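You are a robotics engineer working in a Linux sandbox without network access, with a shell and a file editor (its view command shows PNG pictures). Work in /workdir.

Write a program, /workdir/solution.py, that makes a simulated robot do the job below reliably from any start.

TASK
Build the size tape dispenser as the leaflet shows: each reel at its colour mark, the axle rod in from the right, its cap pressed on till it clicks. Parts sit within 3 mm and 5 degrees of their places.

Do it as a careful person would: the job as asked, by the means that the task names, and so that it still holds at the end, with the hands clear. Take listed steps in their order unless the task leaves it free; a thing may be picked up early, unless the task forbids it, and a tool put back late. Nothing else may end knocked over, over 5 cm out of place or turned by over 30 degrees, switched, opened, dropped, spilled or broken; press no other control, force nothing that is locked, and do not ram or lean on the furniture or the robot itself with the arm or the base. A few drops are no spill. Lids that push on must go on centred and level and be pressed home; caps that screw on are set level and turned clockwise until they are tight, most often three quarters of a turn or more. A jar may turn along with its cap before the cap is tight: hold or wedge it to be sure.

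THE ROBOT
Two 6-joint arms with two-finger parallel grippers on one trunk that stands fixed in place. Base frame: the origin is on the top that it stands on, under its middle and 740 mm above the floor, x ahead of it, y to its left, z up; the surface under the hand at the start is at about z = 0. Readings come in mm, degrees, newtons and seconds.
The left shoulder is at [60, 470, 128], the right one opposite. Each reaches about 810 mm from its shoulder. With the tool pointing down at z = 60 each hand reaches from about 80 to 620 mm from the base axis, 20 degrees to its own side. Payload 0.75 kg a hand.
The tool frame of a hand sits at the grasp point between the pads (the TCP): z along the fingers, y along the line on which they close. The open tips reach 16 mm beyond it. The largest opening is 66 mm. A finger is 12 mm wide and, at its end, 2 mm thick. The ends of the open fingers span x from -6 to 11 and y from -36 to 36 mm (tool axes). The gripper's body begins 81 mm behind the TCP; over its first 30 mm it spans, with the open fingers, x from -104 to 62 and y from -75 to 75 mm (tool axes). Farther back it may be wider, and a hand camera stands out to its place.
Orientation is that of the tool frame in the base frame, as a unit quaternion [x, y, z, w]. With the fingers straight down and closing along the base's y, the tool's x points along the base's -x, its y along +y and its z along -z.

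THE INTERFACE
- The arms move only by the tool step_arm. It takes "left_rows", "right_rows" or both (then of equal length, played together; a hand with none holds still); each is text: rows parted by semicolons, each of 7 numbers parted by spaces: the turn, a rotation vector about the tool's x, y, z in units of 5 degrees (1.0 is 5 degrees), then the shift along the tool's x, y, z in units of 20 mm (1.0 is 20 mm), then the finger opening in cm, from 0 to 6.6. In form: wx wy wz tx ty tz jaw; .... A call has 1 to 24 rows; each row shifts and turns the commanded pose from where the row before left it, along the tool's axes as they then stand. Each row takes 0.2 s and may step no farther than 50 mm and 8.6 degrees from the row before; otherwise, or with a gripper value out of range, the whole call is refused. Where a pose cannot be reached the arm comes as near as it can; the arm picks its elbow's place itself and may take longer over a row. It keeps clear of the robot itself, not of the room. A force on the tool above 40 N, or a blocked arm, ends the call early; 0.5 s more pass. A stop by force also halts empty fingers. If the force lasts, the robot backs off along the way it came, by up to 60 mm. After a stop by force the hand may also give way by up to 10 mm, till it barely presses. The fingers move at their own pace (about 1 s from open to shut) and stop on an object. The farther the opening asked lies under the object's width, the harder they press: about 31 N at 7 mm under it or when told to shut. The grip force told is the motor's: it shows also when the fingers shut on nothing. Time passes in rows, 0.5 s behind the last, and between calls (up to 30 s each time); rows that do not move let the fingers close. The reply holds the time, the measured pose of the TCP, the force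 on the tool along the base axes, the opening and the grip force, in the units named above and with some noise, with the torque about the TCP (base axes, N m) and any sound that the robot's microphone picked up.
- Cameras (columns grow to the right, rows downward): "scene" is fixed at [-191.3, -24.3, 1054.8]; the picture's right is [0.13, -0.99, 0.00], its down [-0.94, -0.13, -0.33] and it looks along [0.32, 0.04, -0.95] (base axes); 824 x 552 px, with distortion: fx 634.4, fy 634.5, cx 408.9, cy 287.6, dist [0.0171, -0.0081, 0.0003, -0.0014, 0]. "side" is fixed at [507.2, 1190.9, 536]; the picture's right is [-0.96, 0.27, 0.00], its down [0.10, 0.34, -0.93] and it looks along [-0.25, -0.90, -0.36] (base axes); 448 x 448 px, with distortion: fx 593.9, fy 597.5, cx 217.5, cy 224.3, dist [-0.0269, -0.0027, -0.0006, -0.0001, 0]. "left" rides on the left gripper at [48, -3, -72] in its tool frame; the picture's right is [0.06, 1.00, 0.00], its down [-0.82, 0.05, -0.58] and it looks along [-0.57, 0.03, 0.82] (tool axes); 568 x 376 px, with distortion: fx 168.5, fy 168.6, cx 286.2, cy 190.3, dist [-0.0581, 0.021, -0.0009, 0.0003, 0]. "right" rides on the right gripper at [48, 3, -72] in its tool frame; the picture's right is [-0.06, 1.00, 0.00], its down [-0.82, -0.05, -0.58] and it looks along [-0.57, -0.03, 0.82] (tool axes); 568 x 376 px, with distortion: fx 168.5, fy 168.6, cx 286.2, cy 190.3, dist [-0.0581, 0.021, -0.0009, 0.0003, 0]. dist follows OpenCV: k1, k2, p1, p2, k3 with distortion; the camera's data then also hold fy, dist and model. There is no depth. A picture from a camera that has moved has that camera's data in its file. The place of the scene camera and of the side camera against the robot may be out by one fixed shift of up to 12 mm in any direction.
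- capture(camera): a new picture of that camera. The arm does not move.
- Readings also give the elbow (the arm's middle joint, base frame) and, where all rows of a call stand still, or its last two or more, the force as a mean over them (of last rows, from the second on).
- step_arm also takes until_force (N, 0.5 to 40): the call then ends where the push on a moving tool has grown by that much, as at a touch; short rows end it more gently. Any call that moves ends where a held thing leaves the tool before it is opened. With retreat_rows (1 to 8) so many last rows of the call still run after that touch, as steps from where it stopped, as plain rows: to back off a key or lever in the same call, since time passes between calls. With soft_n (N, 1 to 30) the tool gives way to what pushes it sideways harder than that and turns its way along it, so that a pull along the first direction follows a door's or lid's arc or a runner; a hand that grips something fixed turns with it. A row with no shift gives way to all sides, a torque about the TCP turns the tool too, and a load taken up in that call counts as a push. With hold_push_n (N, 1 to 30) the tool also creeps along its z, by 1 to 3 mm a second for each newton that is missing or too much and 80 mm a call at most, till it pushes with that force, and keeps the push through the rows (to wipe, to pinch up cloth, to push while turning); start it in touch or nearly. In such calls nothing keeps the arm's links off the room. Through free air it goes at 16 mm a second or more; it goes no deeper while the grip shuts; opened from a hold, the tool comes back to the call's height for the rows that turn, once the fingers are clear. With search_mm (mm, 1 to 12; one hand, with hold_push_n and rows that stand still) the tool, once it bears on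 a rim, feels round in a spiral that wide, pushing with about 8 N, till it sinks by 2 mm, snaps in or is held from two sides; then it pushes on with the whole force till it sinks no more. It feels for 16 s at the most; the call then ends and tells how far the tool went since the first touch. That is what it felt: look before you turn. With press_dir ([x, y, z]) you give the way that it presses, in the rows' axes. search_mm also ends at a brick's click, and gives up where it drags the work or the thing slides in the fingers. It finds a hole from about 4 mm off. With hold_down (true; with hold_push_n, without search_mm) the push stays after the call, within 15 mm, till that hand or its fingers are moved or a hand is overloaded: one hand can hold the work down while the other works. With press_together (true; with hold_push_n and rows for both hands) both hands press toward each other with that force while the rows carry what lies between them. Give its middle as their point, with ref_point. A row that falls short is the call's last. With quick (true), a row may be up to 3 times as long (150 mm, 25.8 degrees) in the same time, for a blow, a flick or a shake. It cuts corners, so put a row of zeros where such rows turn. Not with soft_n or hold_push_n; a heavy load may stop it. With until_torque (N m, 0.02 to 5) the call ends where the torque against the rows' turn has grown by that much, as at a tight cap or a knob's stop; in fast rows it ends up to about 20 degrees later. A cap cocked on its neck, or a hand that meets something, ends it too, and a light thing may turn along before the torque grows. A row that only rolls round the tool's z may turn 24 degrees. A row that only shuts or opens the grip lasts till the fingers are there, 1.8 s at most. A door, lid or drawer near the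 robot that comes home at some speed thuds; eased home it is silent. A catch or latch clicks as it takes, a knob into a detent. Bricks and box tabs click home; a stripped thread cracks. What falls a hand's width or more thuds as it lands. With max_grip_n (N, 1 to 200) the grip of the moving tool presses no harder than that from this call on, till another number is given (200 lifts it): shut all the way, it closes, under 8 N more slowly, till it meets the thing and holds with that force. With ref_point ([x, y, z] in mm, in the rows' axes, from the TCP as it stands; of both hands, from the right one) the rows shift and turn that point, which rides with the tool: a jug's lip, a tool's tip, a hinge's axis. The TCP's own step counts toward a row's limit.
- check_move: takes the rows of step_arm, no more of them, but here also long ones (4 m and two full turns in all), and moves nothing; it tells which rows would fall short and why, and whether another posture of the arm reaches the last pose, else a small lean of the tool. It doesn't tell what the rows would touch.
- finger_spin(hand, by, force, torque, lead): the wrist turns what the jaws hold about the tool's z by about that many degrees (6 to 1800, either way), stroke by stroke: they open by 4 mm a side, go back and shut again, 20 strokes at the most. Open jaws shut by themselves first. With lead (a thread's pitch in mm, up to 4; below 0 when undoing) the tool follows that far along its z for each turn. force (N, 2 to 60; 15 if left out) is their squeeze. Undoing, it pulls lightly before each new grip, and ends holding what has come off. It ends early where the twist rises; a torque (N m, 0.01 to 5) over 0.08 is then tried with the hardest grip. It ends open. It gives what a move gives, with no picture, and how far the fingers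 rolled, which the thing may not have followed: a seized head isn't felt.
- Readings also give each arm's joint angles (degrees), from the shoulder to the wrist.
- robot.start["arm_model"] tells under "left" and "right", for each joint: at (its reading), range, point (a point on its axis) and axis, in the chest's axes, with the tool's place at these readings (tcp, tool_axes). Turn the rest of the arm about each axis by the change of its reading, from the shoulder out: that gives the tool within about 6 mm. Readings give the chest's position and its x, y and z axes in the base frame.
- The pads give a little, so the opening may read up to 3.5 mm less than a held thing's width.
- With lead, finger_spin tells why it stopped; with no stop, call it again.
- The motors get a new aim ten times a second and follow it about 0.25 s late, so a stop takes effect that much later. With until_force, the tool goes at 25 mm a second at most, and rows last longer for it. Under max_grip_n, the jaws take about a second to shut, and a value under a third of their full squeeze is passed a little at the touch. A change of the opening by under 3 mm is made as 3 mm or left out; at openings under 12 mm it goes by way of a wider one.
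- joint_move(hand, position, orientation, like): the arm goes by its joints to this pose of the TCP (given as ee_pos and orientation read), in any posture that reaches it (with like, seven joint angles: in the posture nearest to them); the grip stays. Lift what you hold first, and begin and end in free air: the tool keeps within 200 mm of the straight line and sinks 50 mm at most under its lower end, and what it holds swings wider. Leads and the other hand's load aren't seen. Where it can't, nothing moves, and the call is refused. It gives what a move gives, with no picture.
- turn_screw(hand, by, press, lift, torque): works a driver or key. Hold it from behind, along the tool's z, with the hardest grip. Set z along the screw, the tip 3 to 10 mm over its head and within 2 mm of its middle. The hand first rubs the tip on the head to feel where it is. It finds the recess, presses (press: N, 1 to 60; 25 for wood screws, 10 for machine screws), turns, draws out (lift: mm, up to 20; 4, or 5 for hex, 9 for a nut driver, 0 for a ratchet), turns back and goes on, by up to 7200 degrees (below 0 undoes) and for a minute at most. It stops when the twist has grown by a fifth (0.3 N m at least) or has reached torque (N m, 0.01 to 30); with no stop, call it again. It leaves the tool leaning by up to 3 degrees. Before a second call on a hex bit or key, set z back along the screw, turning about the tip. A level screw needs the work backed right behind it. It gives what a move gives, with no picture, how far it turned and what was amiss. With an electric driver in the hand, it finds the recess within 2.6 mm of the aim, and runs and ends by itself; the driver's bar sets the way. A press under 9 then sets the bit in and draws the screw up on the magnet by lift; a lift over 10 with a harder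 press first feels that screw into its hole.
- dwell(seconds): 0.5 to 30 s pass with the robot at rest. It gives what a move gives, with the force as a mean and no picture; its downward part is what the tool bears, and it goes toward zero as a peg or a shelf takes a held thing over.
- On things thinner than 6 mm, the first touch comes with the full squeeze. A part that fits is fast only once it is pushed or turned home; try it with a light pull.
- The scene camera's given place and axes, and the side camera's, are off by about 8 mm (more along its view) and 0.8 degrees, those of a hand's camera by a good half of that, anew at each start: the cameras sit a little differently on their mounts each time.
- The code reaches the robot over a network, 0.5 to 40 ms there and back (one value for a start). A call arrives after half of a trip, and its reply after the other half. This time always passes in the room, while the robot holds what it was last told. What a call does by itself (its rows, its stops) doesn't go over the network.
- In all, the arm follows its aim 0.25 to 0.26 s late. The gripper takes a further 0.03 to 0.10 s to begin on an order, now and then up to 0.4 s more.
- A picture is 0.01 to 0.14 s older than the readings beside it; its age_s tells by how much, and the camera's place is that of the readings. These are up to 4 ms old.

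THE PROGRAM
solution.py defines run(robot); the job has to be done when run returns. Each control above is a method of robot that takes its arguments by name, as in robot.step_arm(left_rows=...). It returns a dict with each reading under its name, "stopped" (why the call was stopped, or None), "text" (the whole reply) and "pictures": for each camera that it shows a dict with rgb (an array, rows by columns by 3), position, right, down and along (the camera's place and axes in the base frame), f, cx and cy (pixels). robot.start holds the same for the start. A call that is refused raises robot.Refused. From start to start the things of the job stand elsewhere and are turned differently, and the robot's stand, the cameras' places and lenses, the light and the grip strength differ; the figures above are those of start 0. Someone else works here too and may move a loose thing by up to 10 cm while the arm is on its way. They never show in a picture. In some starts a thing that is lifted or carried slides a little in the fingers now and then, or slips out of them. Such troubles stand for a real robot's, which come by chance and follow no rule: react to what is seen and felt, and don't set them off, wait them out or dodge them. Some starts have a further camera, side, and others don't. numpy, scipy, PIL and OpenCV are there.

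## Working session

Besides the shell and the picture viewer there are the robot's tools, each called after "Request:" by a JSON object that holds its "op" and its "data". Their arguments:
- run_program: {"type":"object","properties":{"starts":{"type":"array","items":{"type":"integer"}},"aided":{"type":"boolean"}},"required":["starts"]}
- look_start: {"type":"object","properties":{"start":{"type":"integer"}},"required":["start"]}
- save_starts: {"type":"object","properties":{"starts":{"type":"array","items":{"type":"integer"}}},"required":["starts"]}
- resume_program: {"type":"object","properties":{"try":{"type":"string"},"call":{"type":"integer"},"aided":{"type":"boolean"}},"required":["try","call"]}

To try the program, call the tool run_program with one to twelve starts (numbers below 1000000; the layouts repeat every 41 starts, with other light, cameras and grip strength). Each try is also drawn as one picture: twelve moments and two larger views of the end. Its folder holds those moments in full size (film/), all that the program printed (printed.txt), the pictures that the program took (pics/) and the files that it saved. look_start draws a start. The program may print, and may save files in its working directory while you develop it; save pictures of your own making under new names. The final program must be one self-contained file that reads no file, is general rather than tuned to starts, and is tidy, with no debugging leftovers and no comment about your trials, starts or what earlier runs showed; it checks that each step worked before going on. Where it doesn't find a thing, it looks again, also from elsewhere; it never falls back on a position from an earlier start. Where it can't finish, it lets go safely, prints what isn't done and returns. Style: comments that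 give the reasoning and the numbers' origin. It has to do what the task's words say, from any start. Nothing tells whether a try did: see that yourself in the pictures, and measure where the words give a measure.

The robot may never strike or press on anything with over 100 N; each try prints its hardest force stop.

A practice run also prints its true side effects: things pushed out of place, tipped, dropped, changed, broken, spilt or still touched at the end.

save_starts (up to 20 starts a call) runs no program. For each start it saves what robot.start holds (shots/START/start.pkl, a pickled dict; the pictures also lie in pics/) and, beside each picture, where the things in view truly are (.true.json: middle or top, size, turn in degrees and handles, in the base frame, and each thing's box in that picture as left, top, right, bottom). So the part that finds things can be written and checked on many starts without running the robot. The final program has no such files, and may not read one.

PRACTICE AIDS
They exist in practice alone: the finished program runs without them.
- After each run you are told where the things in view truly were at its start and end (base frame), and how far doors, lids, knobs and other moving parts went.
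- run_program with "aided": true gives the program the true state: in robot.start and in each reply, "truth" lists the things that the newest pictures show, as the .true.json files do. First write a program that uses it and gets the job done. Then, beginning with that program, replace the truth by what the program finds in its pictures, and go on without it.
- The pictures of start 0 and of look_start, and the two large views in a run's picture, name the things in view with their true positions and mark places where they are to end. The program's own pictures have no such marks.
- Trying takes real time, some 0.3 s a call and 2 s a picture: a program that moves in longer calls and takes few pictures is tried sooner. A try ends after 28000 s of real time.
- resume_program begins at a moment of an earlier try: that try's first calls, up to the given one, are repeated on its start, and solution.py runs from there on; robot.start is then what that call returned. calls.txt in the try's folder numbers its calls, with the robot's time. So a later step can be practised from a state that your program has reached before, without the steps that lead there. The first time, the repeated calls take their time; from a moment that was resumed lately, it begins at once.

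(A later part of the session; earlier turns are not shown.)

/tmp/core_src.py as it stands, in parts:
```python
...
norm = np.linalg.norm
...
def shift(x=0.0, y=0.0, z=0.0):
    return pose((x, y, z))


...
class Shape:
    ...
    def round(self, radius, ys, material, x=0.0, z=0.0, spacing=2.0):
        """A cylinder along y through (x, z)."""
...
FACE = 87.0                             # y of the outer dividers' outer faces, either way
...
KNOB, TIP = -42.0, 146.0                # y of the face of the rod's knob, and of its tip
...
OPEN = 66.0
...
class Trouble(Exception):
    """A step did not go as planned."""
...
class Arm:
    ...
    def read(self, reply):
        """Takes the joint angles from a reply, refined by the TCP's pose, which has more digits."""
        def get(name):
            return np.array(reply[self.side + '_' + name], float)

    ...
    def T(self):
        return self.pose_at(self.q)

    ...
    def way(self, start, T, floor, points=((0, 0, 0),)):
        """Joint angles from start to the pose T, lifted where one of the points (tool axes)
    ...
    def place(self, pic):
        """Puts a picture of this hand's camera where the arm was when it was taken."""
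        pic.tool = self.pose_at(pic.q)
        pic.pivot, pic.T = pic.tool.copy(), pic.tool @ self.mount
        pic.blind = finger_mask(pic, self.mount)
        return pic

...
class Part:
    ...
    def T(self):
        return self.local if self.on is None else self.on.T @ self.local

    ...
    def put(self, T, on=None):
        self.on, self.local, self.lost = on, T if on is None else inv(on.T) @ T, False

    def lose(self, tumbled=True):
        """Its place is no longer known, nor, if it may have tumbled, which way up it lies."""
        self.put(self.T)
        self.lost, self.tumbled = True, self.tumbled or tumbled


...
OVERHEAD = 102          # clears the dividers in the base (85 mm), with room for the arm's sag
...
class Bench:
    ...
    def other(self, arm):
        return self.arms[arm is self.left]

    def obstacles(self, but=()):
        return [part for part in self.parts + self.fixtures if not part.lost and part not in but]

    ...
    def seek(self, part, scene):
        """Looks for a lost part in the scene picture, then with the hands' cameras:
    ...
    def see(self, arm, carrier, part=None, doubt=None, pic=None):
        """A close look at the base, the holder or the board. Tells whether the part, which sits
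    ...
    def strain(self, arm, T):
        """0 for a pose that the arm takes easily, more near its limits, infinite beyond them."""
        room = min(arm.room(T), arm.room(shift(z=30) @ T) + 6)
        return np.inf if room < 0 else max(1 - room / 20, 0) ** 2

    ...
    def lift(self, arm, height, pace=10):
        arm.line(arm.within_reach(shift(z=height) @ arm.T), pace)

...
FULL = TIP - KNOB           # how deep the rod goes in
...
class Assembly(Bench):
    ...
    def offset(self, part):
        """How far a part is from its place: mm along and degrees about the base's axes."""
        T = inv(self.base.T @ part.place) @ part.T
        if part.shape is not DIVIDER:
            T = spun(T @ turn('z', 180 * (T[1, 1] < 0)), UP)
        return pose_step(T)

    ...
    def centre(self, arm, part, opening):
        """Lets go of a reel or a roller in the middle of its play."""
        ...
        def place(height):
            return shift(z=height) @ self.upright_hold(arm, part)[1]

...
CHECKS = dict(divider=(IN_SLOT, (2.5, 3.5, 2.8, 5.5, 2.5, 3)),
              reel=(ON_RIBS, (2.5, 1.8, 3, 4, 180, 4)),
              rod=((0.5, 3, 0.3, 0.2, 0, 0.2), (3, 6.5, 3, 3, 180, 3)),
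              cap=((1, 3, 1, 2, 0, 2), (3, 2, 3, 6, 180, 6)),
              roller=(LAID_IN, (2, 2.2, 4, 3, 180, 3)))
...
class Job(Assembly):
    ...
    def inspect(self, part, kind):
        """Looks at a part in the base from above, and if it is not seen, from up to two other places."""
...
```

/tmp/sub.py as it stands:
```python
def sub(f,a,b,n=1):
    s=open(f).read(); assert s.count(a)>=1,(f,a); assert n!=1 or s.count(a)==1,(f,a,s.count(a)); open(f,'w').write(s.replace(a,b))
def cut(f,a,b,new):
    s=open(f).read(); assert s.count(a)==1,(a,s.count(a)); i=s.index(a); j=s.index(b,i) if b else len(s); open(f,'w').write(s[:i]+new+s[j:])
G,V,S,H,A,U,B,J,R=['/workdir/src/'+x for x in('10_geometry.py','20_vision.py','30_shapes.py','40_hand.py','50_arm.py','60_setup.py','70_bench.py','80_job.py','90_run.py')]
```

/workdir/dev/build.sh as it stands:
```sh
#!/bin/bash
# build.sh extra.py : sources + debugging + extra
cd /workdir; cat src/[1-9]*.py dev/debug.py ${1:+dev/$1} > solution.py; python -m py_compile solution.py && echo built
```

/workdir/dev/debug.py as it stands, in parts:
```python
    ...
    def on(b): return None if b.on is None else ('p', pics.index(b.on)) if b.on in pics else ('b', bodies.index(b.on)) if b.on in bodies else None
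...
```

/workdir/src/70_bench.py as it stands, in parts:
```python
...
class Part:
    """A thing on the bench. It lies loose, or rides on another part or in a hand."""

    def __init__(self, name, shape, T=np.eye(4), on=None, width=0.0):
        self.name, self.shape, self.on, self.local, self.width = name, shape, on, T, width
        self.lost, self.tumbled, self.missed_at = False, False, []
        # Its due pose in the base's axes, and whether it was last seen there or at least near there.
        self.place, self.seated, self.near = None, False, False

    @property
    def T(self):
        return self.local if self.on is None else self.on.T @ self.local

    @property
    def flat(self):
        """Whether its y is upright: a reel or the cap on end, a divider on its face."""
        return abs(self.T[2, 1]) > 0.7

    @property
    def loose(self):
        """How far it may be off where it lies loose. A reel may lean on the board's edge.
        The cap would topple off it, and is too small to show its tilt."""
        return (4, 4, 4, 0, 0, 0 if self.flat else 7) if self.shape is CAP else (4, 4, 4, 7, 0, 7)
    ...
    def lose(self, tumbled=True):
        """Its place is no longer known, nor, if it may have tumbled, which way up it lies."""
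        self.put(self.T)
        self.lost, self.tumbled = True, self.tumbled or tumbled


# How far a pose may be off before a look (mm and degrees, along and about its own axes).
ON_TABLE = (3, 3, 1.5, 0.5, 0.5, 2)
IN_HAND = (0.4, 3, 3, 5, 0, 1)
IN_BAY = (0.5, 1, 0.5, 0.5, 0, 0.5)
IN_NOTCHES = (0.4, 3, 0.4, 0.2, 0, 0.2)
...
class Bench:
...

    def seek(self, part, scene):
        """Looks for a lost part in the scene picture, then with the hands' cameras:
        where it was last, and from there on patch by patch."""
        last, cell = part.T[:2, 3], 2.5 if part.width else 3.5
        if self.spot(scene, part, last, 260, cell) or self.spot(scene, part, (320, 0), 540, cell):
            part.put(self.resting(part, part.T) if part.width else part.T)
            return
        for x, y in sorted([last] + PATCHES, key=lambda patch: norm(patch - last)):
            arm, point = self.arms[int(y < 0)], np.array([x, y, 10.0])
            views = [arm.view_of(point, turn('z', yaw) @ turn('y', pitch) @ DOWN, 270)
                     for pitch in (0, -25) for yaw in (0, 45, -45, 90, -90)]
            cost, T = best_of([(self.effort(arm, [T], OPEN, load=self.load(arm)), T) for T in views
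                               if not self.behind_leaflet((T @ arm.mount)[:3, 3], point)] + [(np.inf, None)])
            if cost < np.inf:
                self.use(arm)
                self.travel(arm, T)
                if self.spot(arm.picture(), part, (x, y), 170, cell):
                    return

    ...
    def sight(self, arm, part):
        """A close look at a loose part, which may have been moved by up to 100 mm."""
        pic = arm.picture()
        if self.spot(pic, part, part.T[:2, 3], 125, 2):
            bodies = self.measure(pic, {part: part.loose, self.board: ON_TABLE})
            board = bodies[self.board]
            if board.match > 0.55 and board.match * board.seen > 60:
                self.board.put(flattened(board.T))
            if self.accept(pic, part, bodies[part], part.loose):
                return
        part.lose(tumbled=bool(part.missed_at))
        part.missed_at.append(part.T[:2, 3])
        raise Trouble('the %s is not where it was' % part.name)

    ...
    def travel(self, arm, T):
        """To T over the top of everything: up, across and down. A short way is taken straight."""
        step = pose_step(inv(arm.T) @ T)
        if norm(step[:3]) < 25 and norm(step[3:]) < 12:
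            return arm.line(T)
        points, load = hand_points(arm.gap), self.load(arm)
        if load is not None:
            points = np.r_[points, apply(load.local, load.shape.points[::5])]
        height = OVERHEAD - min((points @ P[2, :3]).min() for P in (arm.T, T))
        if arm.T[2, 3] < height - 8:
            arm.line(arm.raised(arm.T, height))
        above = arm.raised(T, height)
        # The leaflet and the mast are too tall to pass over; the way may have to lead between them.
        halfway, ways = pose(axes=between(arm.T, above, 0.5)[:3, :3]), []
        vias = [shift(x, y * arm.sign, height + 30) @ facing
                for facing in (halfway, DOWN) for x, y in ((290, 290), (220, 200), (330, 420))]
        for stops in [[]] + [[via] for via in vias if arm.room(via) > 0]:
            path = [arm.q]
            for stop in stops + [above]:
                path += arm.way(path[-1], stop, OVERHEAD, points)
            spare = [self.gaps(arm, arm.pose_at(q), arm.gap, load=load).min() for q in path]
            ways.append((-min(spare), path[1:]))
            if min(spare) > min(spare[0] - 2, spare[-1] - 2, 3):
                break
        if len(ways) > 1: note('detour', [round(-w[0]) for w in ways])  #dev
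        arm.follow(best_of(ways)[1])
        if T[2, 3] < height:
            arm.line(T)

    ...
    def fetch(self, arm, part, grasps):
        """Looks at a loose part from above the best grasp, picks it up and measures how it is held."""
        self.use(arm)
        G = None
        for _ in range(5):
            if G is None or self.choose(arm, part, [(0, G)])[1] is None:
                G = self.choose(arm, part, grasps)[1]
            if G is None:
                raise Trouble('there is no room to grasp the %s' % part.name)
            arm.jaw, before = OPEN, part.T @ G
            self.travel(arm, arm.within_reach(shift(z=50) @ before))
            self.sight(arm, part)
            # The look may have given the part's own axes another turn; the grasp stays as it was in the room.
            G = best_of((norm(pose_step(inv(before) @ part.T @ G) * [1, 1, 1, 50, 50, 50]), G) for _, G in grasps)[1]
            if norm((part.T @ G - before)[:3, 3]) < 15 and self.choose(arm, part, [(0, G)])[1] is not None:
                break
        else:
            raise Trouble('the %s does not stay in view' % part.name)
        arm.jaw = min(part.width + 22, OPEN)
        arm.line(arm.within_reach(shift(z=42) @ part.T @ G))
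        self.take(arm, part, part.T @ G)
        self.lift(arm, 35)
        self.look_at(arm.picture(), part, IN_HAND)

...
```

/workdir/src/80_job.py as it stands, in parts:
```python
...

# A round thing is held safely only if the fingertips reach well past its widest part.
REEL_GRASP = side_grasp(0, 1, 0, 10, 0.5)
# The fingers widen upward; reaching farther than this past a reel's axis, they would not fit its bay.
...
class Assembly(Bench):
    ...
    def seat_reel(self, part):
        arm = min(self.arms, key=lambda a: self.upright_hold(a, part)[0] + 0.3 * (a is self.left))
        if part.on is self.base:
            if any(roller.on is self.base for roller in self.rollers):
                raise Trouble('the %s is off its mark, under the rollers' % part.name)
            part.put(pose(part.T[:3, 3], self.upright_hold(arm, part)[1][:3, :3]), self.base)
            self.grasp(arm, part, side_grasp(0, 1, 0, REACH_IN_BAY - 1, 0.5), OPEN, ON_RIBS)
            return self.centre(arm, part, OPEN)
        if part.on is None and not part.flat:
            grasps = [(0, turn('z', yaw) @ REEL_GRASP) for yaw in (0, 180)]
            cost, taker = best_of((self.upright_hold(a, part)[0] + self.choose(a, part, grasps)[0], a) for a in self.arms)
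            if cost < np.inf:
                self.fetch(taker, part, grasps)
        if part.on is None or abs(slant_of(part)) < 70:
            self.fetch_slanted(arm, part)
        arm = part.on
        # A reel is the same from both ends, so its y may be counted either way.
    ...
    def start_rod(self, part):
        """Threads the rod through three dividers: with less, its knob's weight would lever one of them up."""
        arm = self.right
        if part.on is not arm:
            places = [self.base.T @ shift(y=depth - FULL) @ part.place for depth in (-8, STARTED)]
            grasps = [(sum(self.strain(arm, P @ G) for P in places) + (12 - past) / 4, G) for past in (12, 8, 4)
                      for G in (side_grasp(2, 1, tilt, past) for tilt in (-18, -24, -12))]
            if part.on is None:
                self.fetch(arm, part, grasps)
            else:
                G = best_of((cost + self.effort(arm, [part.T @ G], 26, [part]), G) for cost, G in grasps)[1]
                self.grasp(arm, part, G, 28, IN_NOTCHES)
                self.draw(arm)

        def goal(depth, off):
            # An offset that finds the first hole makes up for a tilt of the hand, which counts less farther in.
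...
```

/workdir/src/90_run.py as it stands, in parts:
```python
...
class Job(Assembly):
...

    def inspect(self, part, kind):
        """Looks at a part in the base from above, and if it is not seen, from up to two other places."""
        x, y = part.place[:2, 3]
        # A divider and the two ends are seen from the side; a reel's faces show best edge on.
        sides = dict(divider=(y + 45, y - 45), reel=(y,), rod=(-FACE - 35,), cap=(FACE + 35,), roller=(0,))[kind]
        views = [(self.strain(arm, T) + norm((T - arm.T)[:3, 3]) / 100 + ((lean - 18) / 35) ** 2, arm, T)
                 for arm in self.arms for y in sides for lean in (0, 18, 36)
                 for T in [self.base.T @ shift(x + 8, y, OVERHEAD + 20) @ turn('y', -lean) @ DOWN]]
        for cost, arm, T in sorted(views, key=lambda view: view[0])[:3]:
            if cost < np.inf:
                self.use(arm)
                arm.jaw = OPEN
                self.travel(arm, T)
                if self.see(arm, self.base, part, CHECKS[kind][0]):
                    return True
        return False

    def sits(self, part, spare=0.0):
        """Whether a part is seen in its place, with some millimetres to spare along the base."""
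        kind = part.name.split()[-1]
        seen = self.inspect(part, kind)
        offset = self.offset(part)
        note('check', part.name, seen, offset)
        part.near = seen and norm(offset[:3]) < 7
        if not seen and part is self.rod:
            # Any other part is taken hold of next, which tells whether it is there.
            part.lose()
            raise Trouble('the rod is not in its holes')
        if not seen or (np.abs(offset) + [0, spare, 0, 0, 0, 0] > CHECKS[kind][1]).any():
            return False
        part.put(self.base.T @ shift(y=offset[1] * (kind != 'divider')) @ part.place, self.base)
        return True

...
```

```bash
cd /workdir/dev; python - <<'E'
exec(open('/tmp/sub.py').read())
sub(J,'''# A round thing is held safely only if the fingertips reach well past its widest part.
REEL_GRASP = side_grasp(0, 1, 0, 10, 0.5)''','''# A round thing that slides in the fingers stays held only while their tips are past its widest part.
REEL_GRASP = side_grasp(0, 1, 0, 16, 0.5)''')
sub(J,'''            return self.centre(arm, part, OPEN)
        if part.on is None and not part.flat:''','''            if abs(self.offset(part)[1]) < 20:
                return self.centre(arm, part, OPEN)
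            self.lift(arm, 60)      # out of another reel's bay
        if part.on is None and not part.flat:''')
sub(J,'''            grasps = [(sum(self.strain(arm, P @ G) for P in places) + (12 - past) / 4, G) for past in (12, 8, 4)
                      for G in (side_grasp(2, 1, tilt, past) for tilt in (-18, -24, -12))]
''','''            grasps = [(sum(self.strain(arm, P @ G) for P in places) + (12 - past) / 4 + abs(y - 2) / 3, G)
                      for y, past, tilt in product((2, 14, -10, 24), (12, 8, 4), (-18, -24, -12))
                      for G in [side_grasp(y, 1, tilt, past)]]
''')
sub(B,'''            if G is None:
                raise Trouble('there is no room to grasp''','''            if G is None:
                part.miss()     # as likely as not, something else was taken for it
                raise Trouble('there is no room to grasp''')
sub(B,'''        part.lose(tumbled=bool(part.missed_at))
        part.missed_at.append(part.T[:2, 3])
''','''        part.miss()
''')
sub(B,'''        self.lost, self.tumbled = True, self.tumbled or tumbled
''','''        self.lost, self.tumbled = True, self.tumbled or tumbled

    def miss(self):
        """It is not where it was thought to be. The first time, it has most likely just been moved."""
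        self.lose(tumbled=bool(self.missed_at))
        self.missed_at.append(self.T[:2, 3])
''')
sub(B,'''        height = OVERHEAD - min((points @ P[2, :3]).min() for P in (arm.T, T))
''','''        # A load may slide down in the fingers on the way.
        floor = OVERHEAD + 6 * (load is not None)
        height = floor - min((points @ P[2, :3]).min() for P in (arm.T, T))
''')
sub(B,"path += arm.way(path[-1], stop, OVERHEAD, points)","path += arm.way(path[-1], stop, floor, points)")
sub(B,'''    @property
    def flat(self):''','''    @property
    def kind(self):
        return self.name.split()[-1]

    @property
    def flat(self):''')
sub(R,'''    def inspect(self, part, kind):''','''    def inspect(self, part):''')
sub(R,'''        x, y = part.place[:2, 3]
        # A divider and the two ends are seen from the side; a reel's faces show best edge on.
        sides = dict(divider=(y + 45, y - 45), reel=(y,), rod=(-FACE - 35,), cap=(FACE + 35,), roller=(0,))[kind]
''','''        x, y = part.local[:2, 3]
        # A divider and the two ends are seen from the side; a reel's faces show best edge on.
        sides = dict(divider=(y + 45, y - 45), reel=(y,), rod=(y + KNOB - 35,), cap=(FACE + 35,), roller=(0,))[part.kind]
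''')
sub(R,"if self.see(arm, self.base, part, CHECKS[kind][0]):","if self.see(arm, self.base, part, CHECKS[part.kind][0]):")
sub(R,'''        kind = part.name.split()[-1]
        seen = self.inspect(part, kind)
''','''        seen = self.inspect(part)
''')
sub(R,"CHECKS[kind][1]","CHECKS[part.kind][1]")
sub(R,"(kind != 'divider')","(part.kind != 'divider')")
sub(R,'''    def sits(self, part, spare=0.0):''','''    def seek(self, part, scene):
        """What was dropped over the base may have fallen into its place, a reel also into
        another bay, and the rod may hang in the holes. Only a close look shows that."""
        if part.tumbled and part.place is not None and not self.base.lost:
            last, (x, y, _) = part.T, self.offset(part)[:3]
            along = dict(reel=42 * round(y / 42), rod=min(y, 0)).get(part.kind, 0)
            P = self.base.T @ shift(y=along) @ part.place
            taken = any(other.kind == part.kind and norm((other.T - P)[:3, 3]) < 20 for other in self.obstacles())
            within = along > 30 - FULL if part is self.rod else abs(along + part.place[1, 3]) < FACE + 20
            if np.hypot(x, y - along) < 30 and within and not taken:
                part.put(P, self.base)
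                if self.inspect(part):
                    return
                part.put(last)
                part.lose()
        super().seek(part, scene)

    def sits(self, part, spare=0.0):''')
E
grep -n "tumbled" ../src/*.py
```

```text
../src/70_bench.py:12:        self.lost, self.tumbled, self.missed_at = False, False, []
../src/70_bench.py:38:    def lose(self, tumbled=True):
../src/70_bench.py:39:        """Its place is no longer known, nor, if it may have tumbled, which way up it lies."""
../src/70_bench.py:41:        self.lost, self.tumbled = True, self.tumbled or tumbled
../src/70_bench.py:45:        self.lose(tumbled=bool(self.missed_at))
../src/70_bench.py:137:            lies = [(P, yaws) for P, yaws in lies if part.tumbled or abs(P[2, 1] - part.T[2, 1]) < 0.7]
../src/70_bench.py:403:        arm.least_gap, part.tumbled, part.missed_at = part.width / 2, False, []
../src/90_run.py:49:        if part.tumbled and part.place is not None and not self.base.lost:
```

```bash
cd /workdir; dev/build.sh drop.py
```

```text
built
```

Request:
{"op": "run_program", "data": {"starts": [70,71,72,73,74,75,76,77], "aided": true}}

```text
start 70: the program ran to its end; ended at 1405 s after 812 calls; force stops 0; side effects: none; picture: runs/036_start70/film.png
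truly, at the start (base frame, mm): tape dispenser base middle [335.0, 12.0, 14.0], turned -93.0 degrees; plywood divider middle [325.0, 362.0, 43.0], turned -91.0 degrees; plywood divider middle [324.0, 320.0, 43.0], turned -91.0 degrees; plywood divider middle [323.0, 278.0, 43.0], turned -91.0 degrees; plywood divider middle [322.0, 236.0, 43.0], turned -91.0 degrees; plywood divider middle [321.0, 194.0, 43.0], turned -91.0 degrees; size tape reel middle [359.0, -280.0, 20.0], turned -90.0 degrees; size tape reel middle [308.0, -161.0, 20.0], turned -1.0 degrees; size tape reel middle [430.0, -169.0, 20.0], turned 100.0 degrees; size tape reel middle [275.0, -280.0, 20.0], turned 30.0 degrees; axle rod middle [347.0, -415.0, 26.0], turned -90.0 degrees; guide roller middle [347.0, -339.0, 26.0], turned -90.0 degrees; guide roller middle [347.0, -377.0, 26.0], turned -90.0 degrees; end cap middle [564.0, -242.0, 10.0], turned 159.0 degrees; tape dispenser leaflet middle [585.0, 13.0, 133.0], turned -89.0 degrees; reel board middle [347.0, -300.0, 13.0], turned -90.0 degrees
truly, at the end (base frame, mm): tape dispenser base middle [335.0, 12.0, 14.0], turned -93.0 degrees; plywood divider middle [344.0, 95.0, 48.0], turned -93.0 degrees; plywood divider middle [341.0, 54.0, 48.0], turned -93.0 degrees; plywood divider middle [339.0, 11.0, 48.0], turned -93.0 degrees; plywood divider middle [336.0, -30.0, 48.0], turned -93.0 degrees; plywood divider middle [334.0, -73.0, 48.0], turned -93.0 degrees; size tape reel middle [342.0, 73.0, 50.0], turned 177.0 degrees; size tape reel middle [342.0, 33.0, 50.0], turned 177.0 degrees; size tape reel middle [339.0, -10.0, 50.0], turned 176.0 degrees; size tape reel middle [335.0, -51.0, 50.0], turned 177.0 degrees; axle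 rod middle [344.0, -298.0, 25.0], turned 127.0 degrees; guide roller middle [347.0, -339.0, 26.0], turned -90.0 degrees; guide roller middle [347.0, -377.0, 26.0], turned -90.0 degrees; end cap middle [564.0, -242.0, 10.0], turned 159.0 degrees; hemmed pair of shorts middle [331.0, -576.0, 32.0], its own corners (two of the hem, then the upper outer ends) [[317.0, -557.0, 1.0], [319.0, -640.0, 1.0], [383.0, -636.0, 3.0], [384.0, -515.0, 2.0]], the middle of its top edge [394.0, -573.0, 2.0], 16% lying open; teal t-shirt middle [380.0, 584.0, 32.0], its own corners (two of the hem, then the upper outer ends) [[301.0, 580.0, 1.0], [373.0, 588.0, 1.0], [429.0, 486.0, 1.0], [325.0, 661.0, 1.0]], the middle of its top edge [464.0, 562.0, 5.0], 20% lying open
[412] TROUBLE the left arm was stopped: forced drop of yellow reel
[646] TROUBLE the right arm was stopped: forced drop of rod
[680] TROUBLE there is no room to grasp the rod
[712] TROUBLE there is no room to grasp the rod
[744] TROUBLE there is no room to grasp the rod
[776] TROUBLE there is no room to grasp the rod
[808] TROUBLE there is no room to grasp the rod
Giving up: there is no room to grasp the rod.
Not seen in place: rod, cap, roller, roller. 810 1403.8

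start 71: the program ran to its end; ended at 2067 s after 1210 calls; force stops 0; side effects: none; picture: runs/036_start71/film.png
truly, at the start (base frame, mm): tape dispenser base middle [328.0, 17.0, 14.0], turned -84.0 degrees; plywood divider middle [327.0, 364.0, 43.0], turned -90.0 degrees; plywood divider middle [327.0, 322.0, 43.0], turned -90.0 degrees; plywood divider middle [327.0, 280.0, 43.0], turned -90.0 degrees; plywood divider middle [327.0, 238.0, 43.0], turned -90.0 degrees; plywood divider middle [327.0, 196.0, 43.0], turned -90.0 degrees; size tape reel middle [359.0, -280.0, 20.0], turned -90.0 degrees; size tape reel middle [217.0, -219.0, 17.0], turned -125.0 degrees; size tape reel middle [330.0, -178.0, 20.0], turned 141.0 degrees; size tape reel middle [94.0, -234.0, 12.0], turned -29.0 degrees; axle rod middle [347.0, -415.0, 26.0], turned -90.0 degrees; guide roller middle [347.0, -339.0, 26.0], turned -90.0 degrees; guide roller middle [347.0, -377.0, 26.0], turned -90.0 degrees; end cap middle [432.0, -240.0, 18.0], turned -90.0 degrees; reel board middle [347.0, -300.0, 13.0], turned -90.0 degrees; hemmed pair of shorts middle [331.0, -576.0, 32.0], its own corners (two of the hem, then the upper outer ends) [[317.0, -557.0, 1.0], [319.0, -640.0, 1.0], [383.0, -636.0, 3.0], [384.0, -515.0, 2.0]], the middle of its top edge [394.0, -573.0, 2.0], 16% lying open
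truly, at the end (base frame, mm): tape dispenser base middle [328.0, 18.0, 14.0], turned -84.0 degrees; plywood divider middle [325.0, 101.0, 48.0], turned -84.0 degrees; plywood divider middle [329.0, 60.0, 48.0], turned -84.0 degrees; plywood divider middle [333.0, 18.0, 48.0], turned -84.0 degrees; plywood divider middle [337.0, -24.0, 48.0], turned -84.0 degrees; plywood divider middle [341.0, -64.0, 48.0], turned -84.0 degrees; size tape reel middle [328.0, 82.0, 50.0], turned -174.0 degrees; size tape reel middle [331.0, 39.0, 50.0], turned -176.0 degrees; size tape reel middle [335.0, -2.0, 50.0], turned -174.0 degrees; size tape reel middle [340.0, -45.0, 50.0], turned 6.0 degrees; axle rod middle [333.0, 15.0, 49.0], turned -174.0 degrees; guide roller middle [370.0, 22.0, 77.0], turned 6.0 degrees; guide roller middle [312.0, -108.0, 55.0], turned -93.0 degrees; end cap middle [323.0, 116.0, 49.0], turned -174.0 degrees; hemmed pair of shorts middle [331.0, -576.0, 32.0], its own corners (two of the hem, then the upper outer ends) [[317.0, -557.0, 1.0], [319.0, -640.0, 1.0], [383.0, -636.0, 3.0], [384.0, -515.0, 2.0]], the middle of its top edge [394.0, -573.0, 2.0], 16% lying open; teal t-shirt middle [380.0, 584.0, 32.0], its own corners (two of the hem, then the upper outer ends) [[301.0, 580.0, 1.0], [373.0, 588.0, 1.0], [429.0, 486.0, 1.0], [325.0, 661.0, 1.0]], the middle of its top edge [464.0, 562.0, 5.0], 20% lying open
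[294] TROUBLE the left arm was stopped: forced drop of red reel
[557] TROUBLE the right arm was stopped: forced drop of rod
[710] TROUBLE the right arm was stopped: forced drop of cap
[883] TROUBLE the right arm was stopped: forced drop of roller
[950] TROUBLE the roller does not stay in view
[1018] TROUBLE the roller was not between the fingers
[1099] TROUBLE there is no room to grasp the roller
[1154] TROUBLE there is no room to grasp the roller
[1204] TROUBLE there is no room to grasp the roller
Giving up: there is no room to grasp the roller.
Not seen in place: roller. 1208 2065.8

start 72: the program ran to its end; ended at 1905 s after 1110 calls; force stops 0; side effects: none; picture: runs/036_start72/film.png
truly, at the start (base frame, mm): tape dispenser base middle [278.0, 44.0, 14.0], turned -108.0 degrees; plywood divider middle [277.0, 414.0, 43.0], turned -90.0 degrees; plywood divider middle [277.0, 372.0, 43.0], turned -90.0 degrees; plywood divider middle [277.0, 330.0, 43.0], turned -90.0 degrees; plywood divider middle [277.0, 288.0, 43.0], turned -90.0 degrees; plywood divider middle [277.0, 246.0, 43.0], turned -90.0 degrees; size tape reel middle [297.0, -226.0, 20.0], turned -91.0 degrees; size tape reel middle [214.0, -143.0, 20.0], turned -51.0 degrees; size tape reel middle [298.0, -144.0, 20.0], turned -11.0 degrees; size tape reel middle [213.0, -225.0, 20.0], turned 29.0 degrees; axle rod middle [283.0, -361.0, 26.0], turned -91.0 degrees; guide roller middle [284.0, -285.0, 26.0], turned -91.0 degrees; guide roller middle [284.0, -323.0, 26.0], turned -91.0 degrees; end cap middle [517.0, -264.0, 10.0], turned -5.0 degrees; tape dispenser leaflet middle [519.0, 33.0, 133.0], turned -89.0 degrees; reel board middle [285.0, -246.0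, 13.0], turned -91.0 degrees
truly, at the end (base frame, mm): tape dispenser base middle [278.0, 44.0, 14.0], turned -108.0 degrees; plywood divider middle [308.0, 122.0, 48.0], turned -108.0 degrees; plywood divider middle [295.0, 82.0, 48.0], turned -108.0 degrees; plywood divider middle [282.0, 42.0, 48.0], turned -108.0 degrees; plywood divider middle [269.0, 3.0, 48.0], turned -108.0 degrees; plywood divider middle [256.0, -38.0, 48.0], turned -108.0 degrees; size tape reel middle [302.0, 100.0, 50.0], turned -20.0 degrees; size tape reel middle [290.0, 62.0, 50.0], turned 161.0 degrees; size tape reel middle [276.0, 23.0, 50.0], turned -18.0 degrees; size tape reel middle [262.0, -16.0, 50.0], turned 162.0 degrees; axle rod middle [281.0, 40.0, 49.0], turned -18.0 degrees; guide roller middle [284.0, -286.0, 26.0], turned -91.0 degrees; guide roller middle [284.0, -324.0, 26.0], turned -91.0 degrees; end cap middle [70.0, 103.0, 11.0], turned 119.0 degrees; hemmed pair of shorts middle [281.0, -526.0, 32.0], its own corners (two of the hem, then the upper outer ends) [[267.0, -507.0, 1.0], [269.0, -590.0, 1.0], [333.0, -586.0, 3.0], [334.0, -465.0, 2.0]], the middle of its top edge [344.0, -523.0, 2.0], 16% lying open; teal t-shirt middle [330.0, 634.0, 32.0], its own corners (two of the hem, then the upper outer ends) [[251.0, 630.0, 1.0], [323.0, 638.0, 1.0], [379.0, 536.0, 1.0], [275.0, 711.0, 1.0]], the middle of its top edge [414.0, 612.0, 5.0], 20% lying open
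[439] TROUBLE the right arm was stopped: forced drop of green reel
[652] TROUBLE the right arm was stopped: forced drop of rod
[836] TROUBLE the left arm was stopped: forced drop of cap
[907] TROUBLE the cap does not stay in view
[949] TROUBLE there is no room to grasp the cap
[1020] TROUBLE the cap does not stay in view
[1062] TROUBLE there is no room to grasp the cap
[1104] TROUBLE there is no room to grasp the cap
Giving up: there is no room to grasp the cap.
Not seen in place: cap, roller, roller. 1108 1904.3

start 73: the program ran to its end; ended at 1074 s after 621 calls; force stops 0; side effects: tr reel green on the floor; picture: runs/036_start73/film.png
truly, at the start (base frame, mm): tape dispenser base middle [337.0, 0.0, 14.0], turned -90.0 degrees; plywood divider middle [324.0, 375.0, 43.0], turned -92.0 degrees; plywood divider middle [322.0, 334.0, 43.0], turned -92.0 degrees; plywood divider middle [321.0, 292.0, 43.0], turned -92.0 degrees; plywood divider middle [320.0, 250.0, 43.0], turned -92.0 degrees; plywood divider middle [318.0, 208.0, 43.0], turned -92.0 degrees; size tape reel middle [359.0, -280.0, 20.0], turned -90.0 degrees; size tape reel middle [96.0, -121.0, 12.0], turned -154.0 degrees; size tape reel middle [359.0, -198.0, 20.0], turned -10.0 degrees; size tape reel middle [111.0, -318.0, 12.0], turned 163.0 degrees; axle rod middle [347.0, -415.0, 26.0], turned -90.0 degrees; guide roller middle [347.0, -339.0, 26.0], turned -90.0 degrees; guide roller middle [347.0, -377.0, 26.0], turned -90.0 degrees; end cap middle [420.0, -273.0, 18.0], turned 93.0 degrees; teal t-shirt middle [380.0, 584.0, 32.0], its own corners (two of the hem, then the upper outer ends) [[301.0, 580.0, 1.0], [373.0, 588.0, 1.0], [429.0, 486.0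, 1.0], [325.0, 661.0, 1.0]], the middle of its top edge [464.0, 562.0, 5.0], 20% lying open; divider holder middle [321.0, 292.0, 10.0], turned -92.0 degrees
truly, at the end (base frame, mm): tape dispenser base middle [337.0, -1.0, 14.0], turned -90.0 degrees; plywood divider middle [341.0, 83.0, 48.0], turned -90.0 degrees; plywood divider middle [341.0, 41.0, 48.0], turned -90.0 degrees; plywood divider middle [342.0, -1.0, 48.0], turned -90.0 degrees; plywood divider middle [342.0, -43.0, 48.0], turned -90.0 degrees; plywood divider middle [341.0, -85.0, 48.0], turned -90.0 degrees; size tape reel middle [340.0, 62.0, 50.0], turned 1.0 degrees; size tape reel middle [342.0, 19.0, 50.0], turned -180.0 degrees; size tape reel middle [-1237.0, -119.0, -712.0], turned 176.0 degrees; size tape reel middle [111.0, -318.0, 12.0], turned 163.0 degrees; axle rod middle [347.0, -415.0, 26.0], turned -90.0 degrees; guide roller middle [347.0, -339.0, 26.0], turned -90.0 degrees; guide roller middle [347.0, -377.0, 26.0], turned -90.0 degrees; end cap middle [420.0, -273.0, 18.0], turned 93.0 degrees; hemmed pair of shorts middle [331.0, -576.0, 32.0], its own corners (two of the hem, then the upper outer ends) [[317.0, -557.0, 1.0], [319.0, -640.0, 1.0], [383.0, -636.0, 3.0], [384.0, -515.0, 2.0]], the middle of its top edge [394.0, -573.0, 2.0], 16% lying open; teal t-shirt middle [380.0, 584.0, 32.0], its own corners (two of the hem, then the upper outer ends) [[301.0, 580.0, 1.0], [373.0, 588.0, 1.0], [429.0, 486.0, 1.0], [325.0, 661.0, 1.0]], the middle of its top edge [464.0, 562.0, 5.0], 20% lying open
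[462] TROUBLE the right arm was stopped: forced drop of green reel
[492] TROUBLE the left arm did not get where it was sent
[523] TROUBLE the left arm did not get where it was sent
[554] TROUBLE the left arm did not get where it was sent
[588] TROUBLE the green reel is not where it was
[617] TROUBLE there is no room to grasp the green reel
Giving up: there is no room to grasp the green reel.
Not seen in place: green reel, blue reel, rod, cap, roller, roller. 619 1073.4

start 74: the program ran to its end; ended at 1983 s after 1200 calls; force stops 0; side effects: none; picture: runs/036_start74/film.png
truly, at the start (base frame, mm): tape dispenser base middle [337.0, 0.0, 14.0], turned -90.0 degrees; plywood divider middle [323.0, 373.0, 43.0], turned -91.0 degrees; plywood divider middle [322.0, 331.0, 43.0], turned -91.0 degrees; plywood divider middle [322.0, 289.0, 43.0], turned -91.0 degrees; plywood divider middle [321.0, 247.0, 43.0], turned -91.0 degrees; plywood divider middle [320.0, 205.0, 43.0], turned -91.0 degrees; size tape reel middle [359.0, -280.0, 20.0], turned -90.0 degrees; size tape reel middle [275.0, -198.0, 20.0], turned -50.0 degrees; size tape reel middle [401.0, -178.0, 20.0], turned -4.0 degrees; size tape reel middle [275.0, -280.0, 20.0], turned 30.0 degrees; axle rod middle [347.0, -415.0, 26.0], turned -90.0 degrees; guide roller middle [347.0, -339.0, 26.0], turned -90.0 degrees; guide roller middle [347.0, -377.0, 26.0], turned -90.0 degrees; end cap middle [561.0, -256.0, 10.0], turned 13.0 degrees; reel board middle [347.0, -300.0, 13.0], turned -90.0 degrees; tape dispenser leaflet middle [603.0, 2.0, 133.0], turned -87.0 degrees
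truly, at the end (base frame, mm): tape dispenser base middle [337.0, 0.0, 14.0], turned -90.0 degrees; plywood divider middle [341.0, 84.0, 48.0], turned -90.0 degrees; plywood divider middle [341.0, 42.0, 48.0], turned -90.0 degrees; plywood divider middle [341.0, -1.0, 48.0], turned -90.0 degrees; plywood divider middle [341.0, -43.0, 48.0], turned -90.0 degrees; plywood divider middle [341.0, -84.0, 48.0], turned -90.0 degrees; size tape reel middle [341.0, 64.0, 49.0], turned -178.0 degrees; size tape reel middle [341.0, 20.0, 50.0], turned -1.0 degrees; size tape reel middle [341.0, -21.0, 50.0], turned -4.0 degrees; size tape reel middle [342.0, -62.0, 50.0], turned -179.0 degrees; axle rod middle [341.0, -6.0, 49.0], turned 0.0 degrees; guide roller middle [347.0, -339.0, 26.0], turned -90.0 degrees; guide roller middle [347.0, -377.0, 26.0], turned -90.0 degrees; end cap middle [208.0, 112.0, 11.0], turned 180.0 degrees; hemmed pair of shorts middle [332.0, -576.0, 32.0], its own corners (two of the hem, then the upper outer ends) [[317.0, -557.0, 1.0], [319.0, -639.0, 1.0], [383.0, -635.0, 3.0], [384.0, -515.0, 2.0]], the middle of its top edge [394.0, -573.0, 2.0], 16% lying open; teal t-shirt middle [380.0, 585.0, 32.0], its own corners (two of the hem, then the upper outer ends) [[301.0, 580.0, 1.0], [373.0, 588.0, 1.0], [429.0, 486.0, 1.0], [325.0, 661.0, 1.0]], the middle of its top edge [464.0, 562.0, 5.0], 20% lying open
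[408] TROUBLE the right arm was stopped: forced drop of yellow reel
[715] TROUBLE the right arm was stopped: forced drop of rod
[916] TROUBLE the left arm was stopped: forced drop of cap
[956] TROUBLE there is no room to grasp the cap
[996] TROUBLE there is no room to grasp the cap
[1050] TROUBLE there is no room to grasp the cap
[1123] TROUBLE the cap is nowhere to be seen
[1195] TROUBLE the cap is nowhere to be seen
Giving up: the cap is nowhere to be seen.
Not seen in place: cap, roller, roller. 1198 1981.9

start 75: the program ran to its end; ended at 1673 s after 962 calls; force stops 0; side effects: none; picture: runs/036_start75/film.png
truly, at the start (base frame, mm): tape dispenser base middle [331.0, 16.0, 14.0], turned -97.0 degrees; plywood divider middle [327.0, 364.0, 43.0], turned -90.0 degrees; plywood divider middle [327.0, 322.0, 43.0], turned -90.0 degrees; plywood divider middle [327.0, 280.0, 43.0], turned -90.0 degrees; plywood divider middle [327.0, 238.0, 43.0], turned -90.0 degrees; plywood divider middle [327.0, 196.0, 43.0], turned -90.0 degrees; size tape reel middle [357.0, -276.0, 20.0], turned -95.0 degrees; size tape reel middle [270.0, -160.0, 20.0], turned -10.0 degrees; size tape reel middle [392.0, -183.0, 20.0], turned 150.0 degrees; size tape reel middle [273.0, -269.0, 20.0], turned 25.0 degrees; axle rod middle [333.0, -410.0, 26.0], turned -95.0 degrees; guide roller middle [340.0, -335.0, 26.0], turned -95.0 degrees; guide roller middle [336.0, -372.0, 26.0], turned -95.0 degrees; end cap middle [453.0, -269.0, 18.0], turned -118.0 degrees; tape dispenser leaflet middle [600.0, -3.0, 133.0], turned -86.0 degrees; reel board middle [343.0, -295.0, 13.0], turned -95.0 degrees
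truly, at the end (base frame, mm): tape dispenser base middle [331.0, 17.0, 14.0], turned -97.0 degrees; plywood divider middle [346.0, 99.0, 48.0], turned -97.0 degrees; plywood divider middle [341.0, 57.0, 48.0], turned -97.0 degrees; plywood divider middle [336.0, 16.0, 48.0], turned -97.0 degrees; plywood divider middle [331.0, -26.0, 48.0], turned -97.0 degrees; plywood divider middle [325.0, -68.0, 48.0], turned -97.0 degrees; size tape reel middle [342.0, 79.0, 50.0], turned 173.0 degrees; size tape reel middle [339.0, 36.0, 50.0], turned -7.0 degrees; size tape reel middle [334.0, -5.0, 50.0], turned 173.0 degrees; size tape reel middle [326.0, -47.0, 50.0], turned 173.0 degrees; axle rod middle [335.0, 13.0, 49.0], turned -7.0 degrees; guide roller middle [340.0, -335.0, 26.0], turned -95.0 degrees; guide roller middle [336.0, -374.0, 26.0], turned -95.0 degrees; end cap middle [214.0, 24.0, 11.0], turned 133.0 degrees; hemmed pair of shorts middle [332.0, -576.0, 32.0], its own corners (two of the hem, then the upper outer ends) [[317.0, -557.0, 1.0], [319.0, -639.0, 1.0], [383.0, -635.0, 3.0], [384.0, -515.0, 2.0]], the middle of its top edge [394.0, -573.0, 2.0], 16% lying open; teal t-shirt middle [380.0, 585.0, 32.0], its own corners (two of the hem, then the upper outer ends) [[301.0, 580.0, 1.0], [373.0, 588.0, 1.0], [429.0, 486.0, 1.0], [325.0, 661.0, 1.0]], the middle of its top edge [464.0, 562.0, 5.0], 20% lying open
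[264] TROUBLE the right arm was stopped: forced drop of red reel
[545] TROUBLE the right arm was stopped: forced drop of rod
[691] TROUBLE the right arm was stopped: forced drop of cap
[739] TROUBLE row 13 steps farther than a row can; nothing moved
[802] TROUBLE the cap does not stay in view
[861] TROUBLE there is no room to grasp the cap
[911] TROUBLE the right arm did not get where it was sent
[954] TROUBLE there is no room to grasp the cap
Giving up: there is no room to grasp the cap.
Not seen in place: cap, roller, roller. 959 1672.3

start 76: the program ran to its end; ended at 1542 s after 932 calls; force stops 0; side effects: none; picture: runs/036_start76/film.png
truly, at the start (base frame, mm): tape dispenser base middle [329.0, 6.0, 14.0], turned -92.0 degrees; plywood divider middle [324.0, 370.0, 43.0], turned -90.0 degrees; plywood divider middle [324.0, 328.0, 43.0], turned -90.0 degrees; plywood divider middle [324.0, 286.0, 43.0], turned -90.0 degrees; plywood divider middle [324.0, 244.0, 43.0], turned -90.0 degrees; plywood divider middle [324.0, 202.0, 43.0], turned -90.0 degrees; size tape reel middle [367.0, -284.0, 20.0], turned -89.0 degrees; size tape reel middle [279.0, -186.0, 20.0], turned 72.0 degrees; size tape reel middle [361.0, -168.0, 20.0], turned 91.0 degrees; size tape reel middle [283.0, -286.0, 20.0], turned 31.0 degrees; axle rod middle [358.0, -420.0, 26.0], turned -89.0 degrees; guide roller middle [356.0, -344.0, 26.0], turned -89.0 degrees; guide roller middle [357.0, -382.0, 26.0], turned -89.0 degrees; end cap middle [426.0, -305.0, 18.0], turned 87.0 degrees; reel board middle [355.0, -304.0, 13.0], turned -89.0 degrees; tape dispenser leaflet middle [603.0, -22.0, 133.0], turned -89.0 degrees
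truly, at the end (base frame, mm): tape dispenser base middle [330.0, 6.0, 14.0], turned -92.0 degrees; plywood divider middle [336.0, 90.0, 48.0], turned -92.0 degrees; plywood divider middle [335.0, 48.0, 48.0], turned -92.0 degrees; plywood divider middle [334.0, 6.0, 48.0], turned -92.0 degrees; plywood divider middle [333.0, -36.0, 48.0], turned -92.0 degrees; plywood divider middle [332.0, -78.0, 48.0], turned -92.0 degrees; size tape reel middle [337.0, 69.0, 50.0], turned 179.0 degrees; size tape reel middle [333.0, 27.0, 50.0], turned 178.0 degrees; size tape reel middle [332.0, -15.0, 50.0], turned 178.0 degrees; size tape reel middle [333.0, -57.0, 50.0], turned 178.0 degrees; axle rod middle [334.0, 4.0, 49.0], turned -1.0 degrees; guide roller middle [356.0, -344.0, 26.0], turned -89.0 degrees; guide roller middle [357.0, -382.0, 26.0], turned -89.0 degrees; end cap middle [185.0, 47.0, 10.0], turned 87.0 degrees; hemmed pair of shorts middle [332.0, -576.0, 32.0], its own corners (two of the hem, then the upper outer ends) [[317.0, -557.0, 1.0], [319.0, -639.0, 1.0], [383.0, -635.0, 3.0], [384.0, -515.0, 2.0]], the middle of its top edge [394.0, -573.0, 2.0], 16% lying open; teal t-shirt middle [380.0, 585.0, 32.0], its own corners (two of the hem, then the upper outer ends) [[301.0, 580.0, 1.0], [373.0, 588.0, 1.0], [429.0, 486.0, 1.0], [325.0, 661.0, 1.0]], the middle of its top edge [464.0, 562.0, 5.0], 20% lying open
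[417] TROUBLE the right arm was stopped: forced drop of green reel
[569] TROUBLE the right arm was stopped: forced drop of rod
[735] TROUBLE the left arm was stopped: forced drop of cap
[772] TROUBLE there is no room to grasp the cap
[806] TROUBLE there is no room to grasp the cap
[840] TROUBLE there is no room to grasp the cap
[884] TROUBLE there is no room to grasp the cap
[928] TROUBLE there is no room to grasp the cap
Giving up: there is no room to grasp the cap.
Not seen in place: cap, roller, roller. 930 1540.9

start 77: the program ran to its end; ended at 1378 s after 818 calls; force stops 0; side effects: tr reel blue on the floor; picture: runs/036_start77/film.png
truly, at the start (base frame, mm): tape dispenser base middle [330.0, -9.0, 14.0], turned -91.0 degrees; plywood divider middle [327.0, 364.0, 43.0], turned -90.0 degrees; plywood divider middle [327.0, 322.0, 43.0], turned -90.0 degrees; plywood divider middle [327.0, 280.0, 43.0], turned -90.0 degrees; plywood divider middle [327.0, 238.0, 43.0], turned -90.0 degrees; plywood divider middle [327.0, 196.0, 43.0], turned -90.0 degrees; size tape reel middle [359.0, -280.0, 20.0], turned -90.0 degrees; size tape reel middle [275.0, -198.0, 20.0], turned -50.0 degrees; size tape reel middle [359.0, -198.0, 20.0], turned -10.0 degrees; size tape reel middle [99.0, -304.0, 12.0], turned -86.0 degrees; axle rod middle [347.0, -415.0, 26.0], turned -90.0 degrees; guide roller middle [347.0, -339.0, 26.0], turned -90.0 degrees; guide roller middle [347.0, -377.0, 26.0], turned -90.0 degrees; end cap middle [456.0, -268.0, 18.0], turned 165.0 degrees; teal t-shirt middle [380.0, 584.0, 32.0], its own corners (two of the hem, then the upper outer ends) [[301.0, 580.0, 1.0], [373.0, 588.0, 1.0], [429.0, 486.0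, 1.0], [325.0, 661.0, 1.0]], the middle of its top edge [464.0, 562.0, 5.0], 20% lying open; hemmed pair of shorts middle [331.0, -576.0, 32.0], its own corners (two of the hem, then the upper outer ends) [[317.0, -557.0, 1.0], [319.0, -640.0, 1.0], [383.0, -636.0, 3.0], [384.0, -515.0, 2.0]], the middle of its top edge [394.0, -573.0, 2.0], 16% lying open
truly, at the end (base frame, mm): tape dispenser base middle [329.0, -8.0, 14.0], turned -91.0 degrees; plywood divider middle [336.0, 76.0, 48.0], turned -91.0 degrees; plywood divider middle [334.0, 34.0, 48.0], turned -91.0 degrees; plywood divider middle [334.0, -8.0, 48.0], turned -91.0 degrees; plywood divider middle [332.0, -50.0, 48.0], turned -91.0 degrees; plywood divider middle [332.0, -92.0, 48.0], turned -91.0 degrees; size tape reel middle [334.0, 56.0, 50.0], turned 179.0 degrees; size tape reel middle [333.0, 12.0, 49.0], turned -1.0 degrees; size tape reel middle [335.0, -29.0, 50.0], turned -1.0 degrees; size tape reel middle [-726.0, -886.0, -712.0], turned -75.0 degrees; axle rod middle [347.0, -415.0, 26.0], turned -90.0 degrees; guide roller middle [347.0, -339.0, 26.0], turned -90.0 degrees; guide roller middle [347.0, -377.0, 26.0], turned -90.0 degrees; end cap middle [456.0, -268.0, 18.0], turned 165.0 degrees; hemmed pair of shorts middle [331.0, -576.0, 32.0], its own corners (two of the hem, then the upper outer ends) [[317.0, -557.0, 1.0], [319.0, -640.0, 1.0], [383.0, -636.0, 3.0], [384.0, -515.0, 2.0]], the middle of its top edge [394.0, -573.0, 2.0], 16% lying open; teal t-shirt middle [380.0, 584.0, 32.0], its own corners (two of the hem, then the upper outer ends) [[301.0, 580.0, 1.0], [373.0, 588.0, 1.0], [429.0, 486.0, 1.0], [325.0, 661.0, 1.0]], the middle of its top edge [464.0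, 562.0, 5.0], 20% lying open
[567] TROUBLE the right arm was stopped: forced drop of blue reel
[644] TROUBLE the blue reel is nowhere to be seen
[685] TROUBLE the blue reel is not where it was
[715] TROUBLE there is no room to grasp the blue reel
[748] TROUBLE the blue reel is not where it was
[813] TROUBLE the blue reel is nowhere to be seen
Giving up: the blue reel is nowhere to be seen.
Not seen in place: blue reel, rod, cap, roller, roller. 816 1376.7
```

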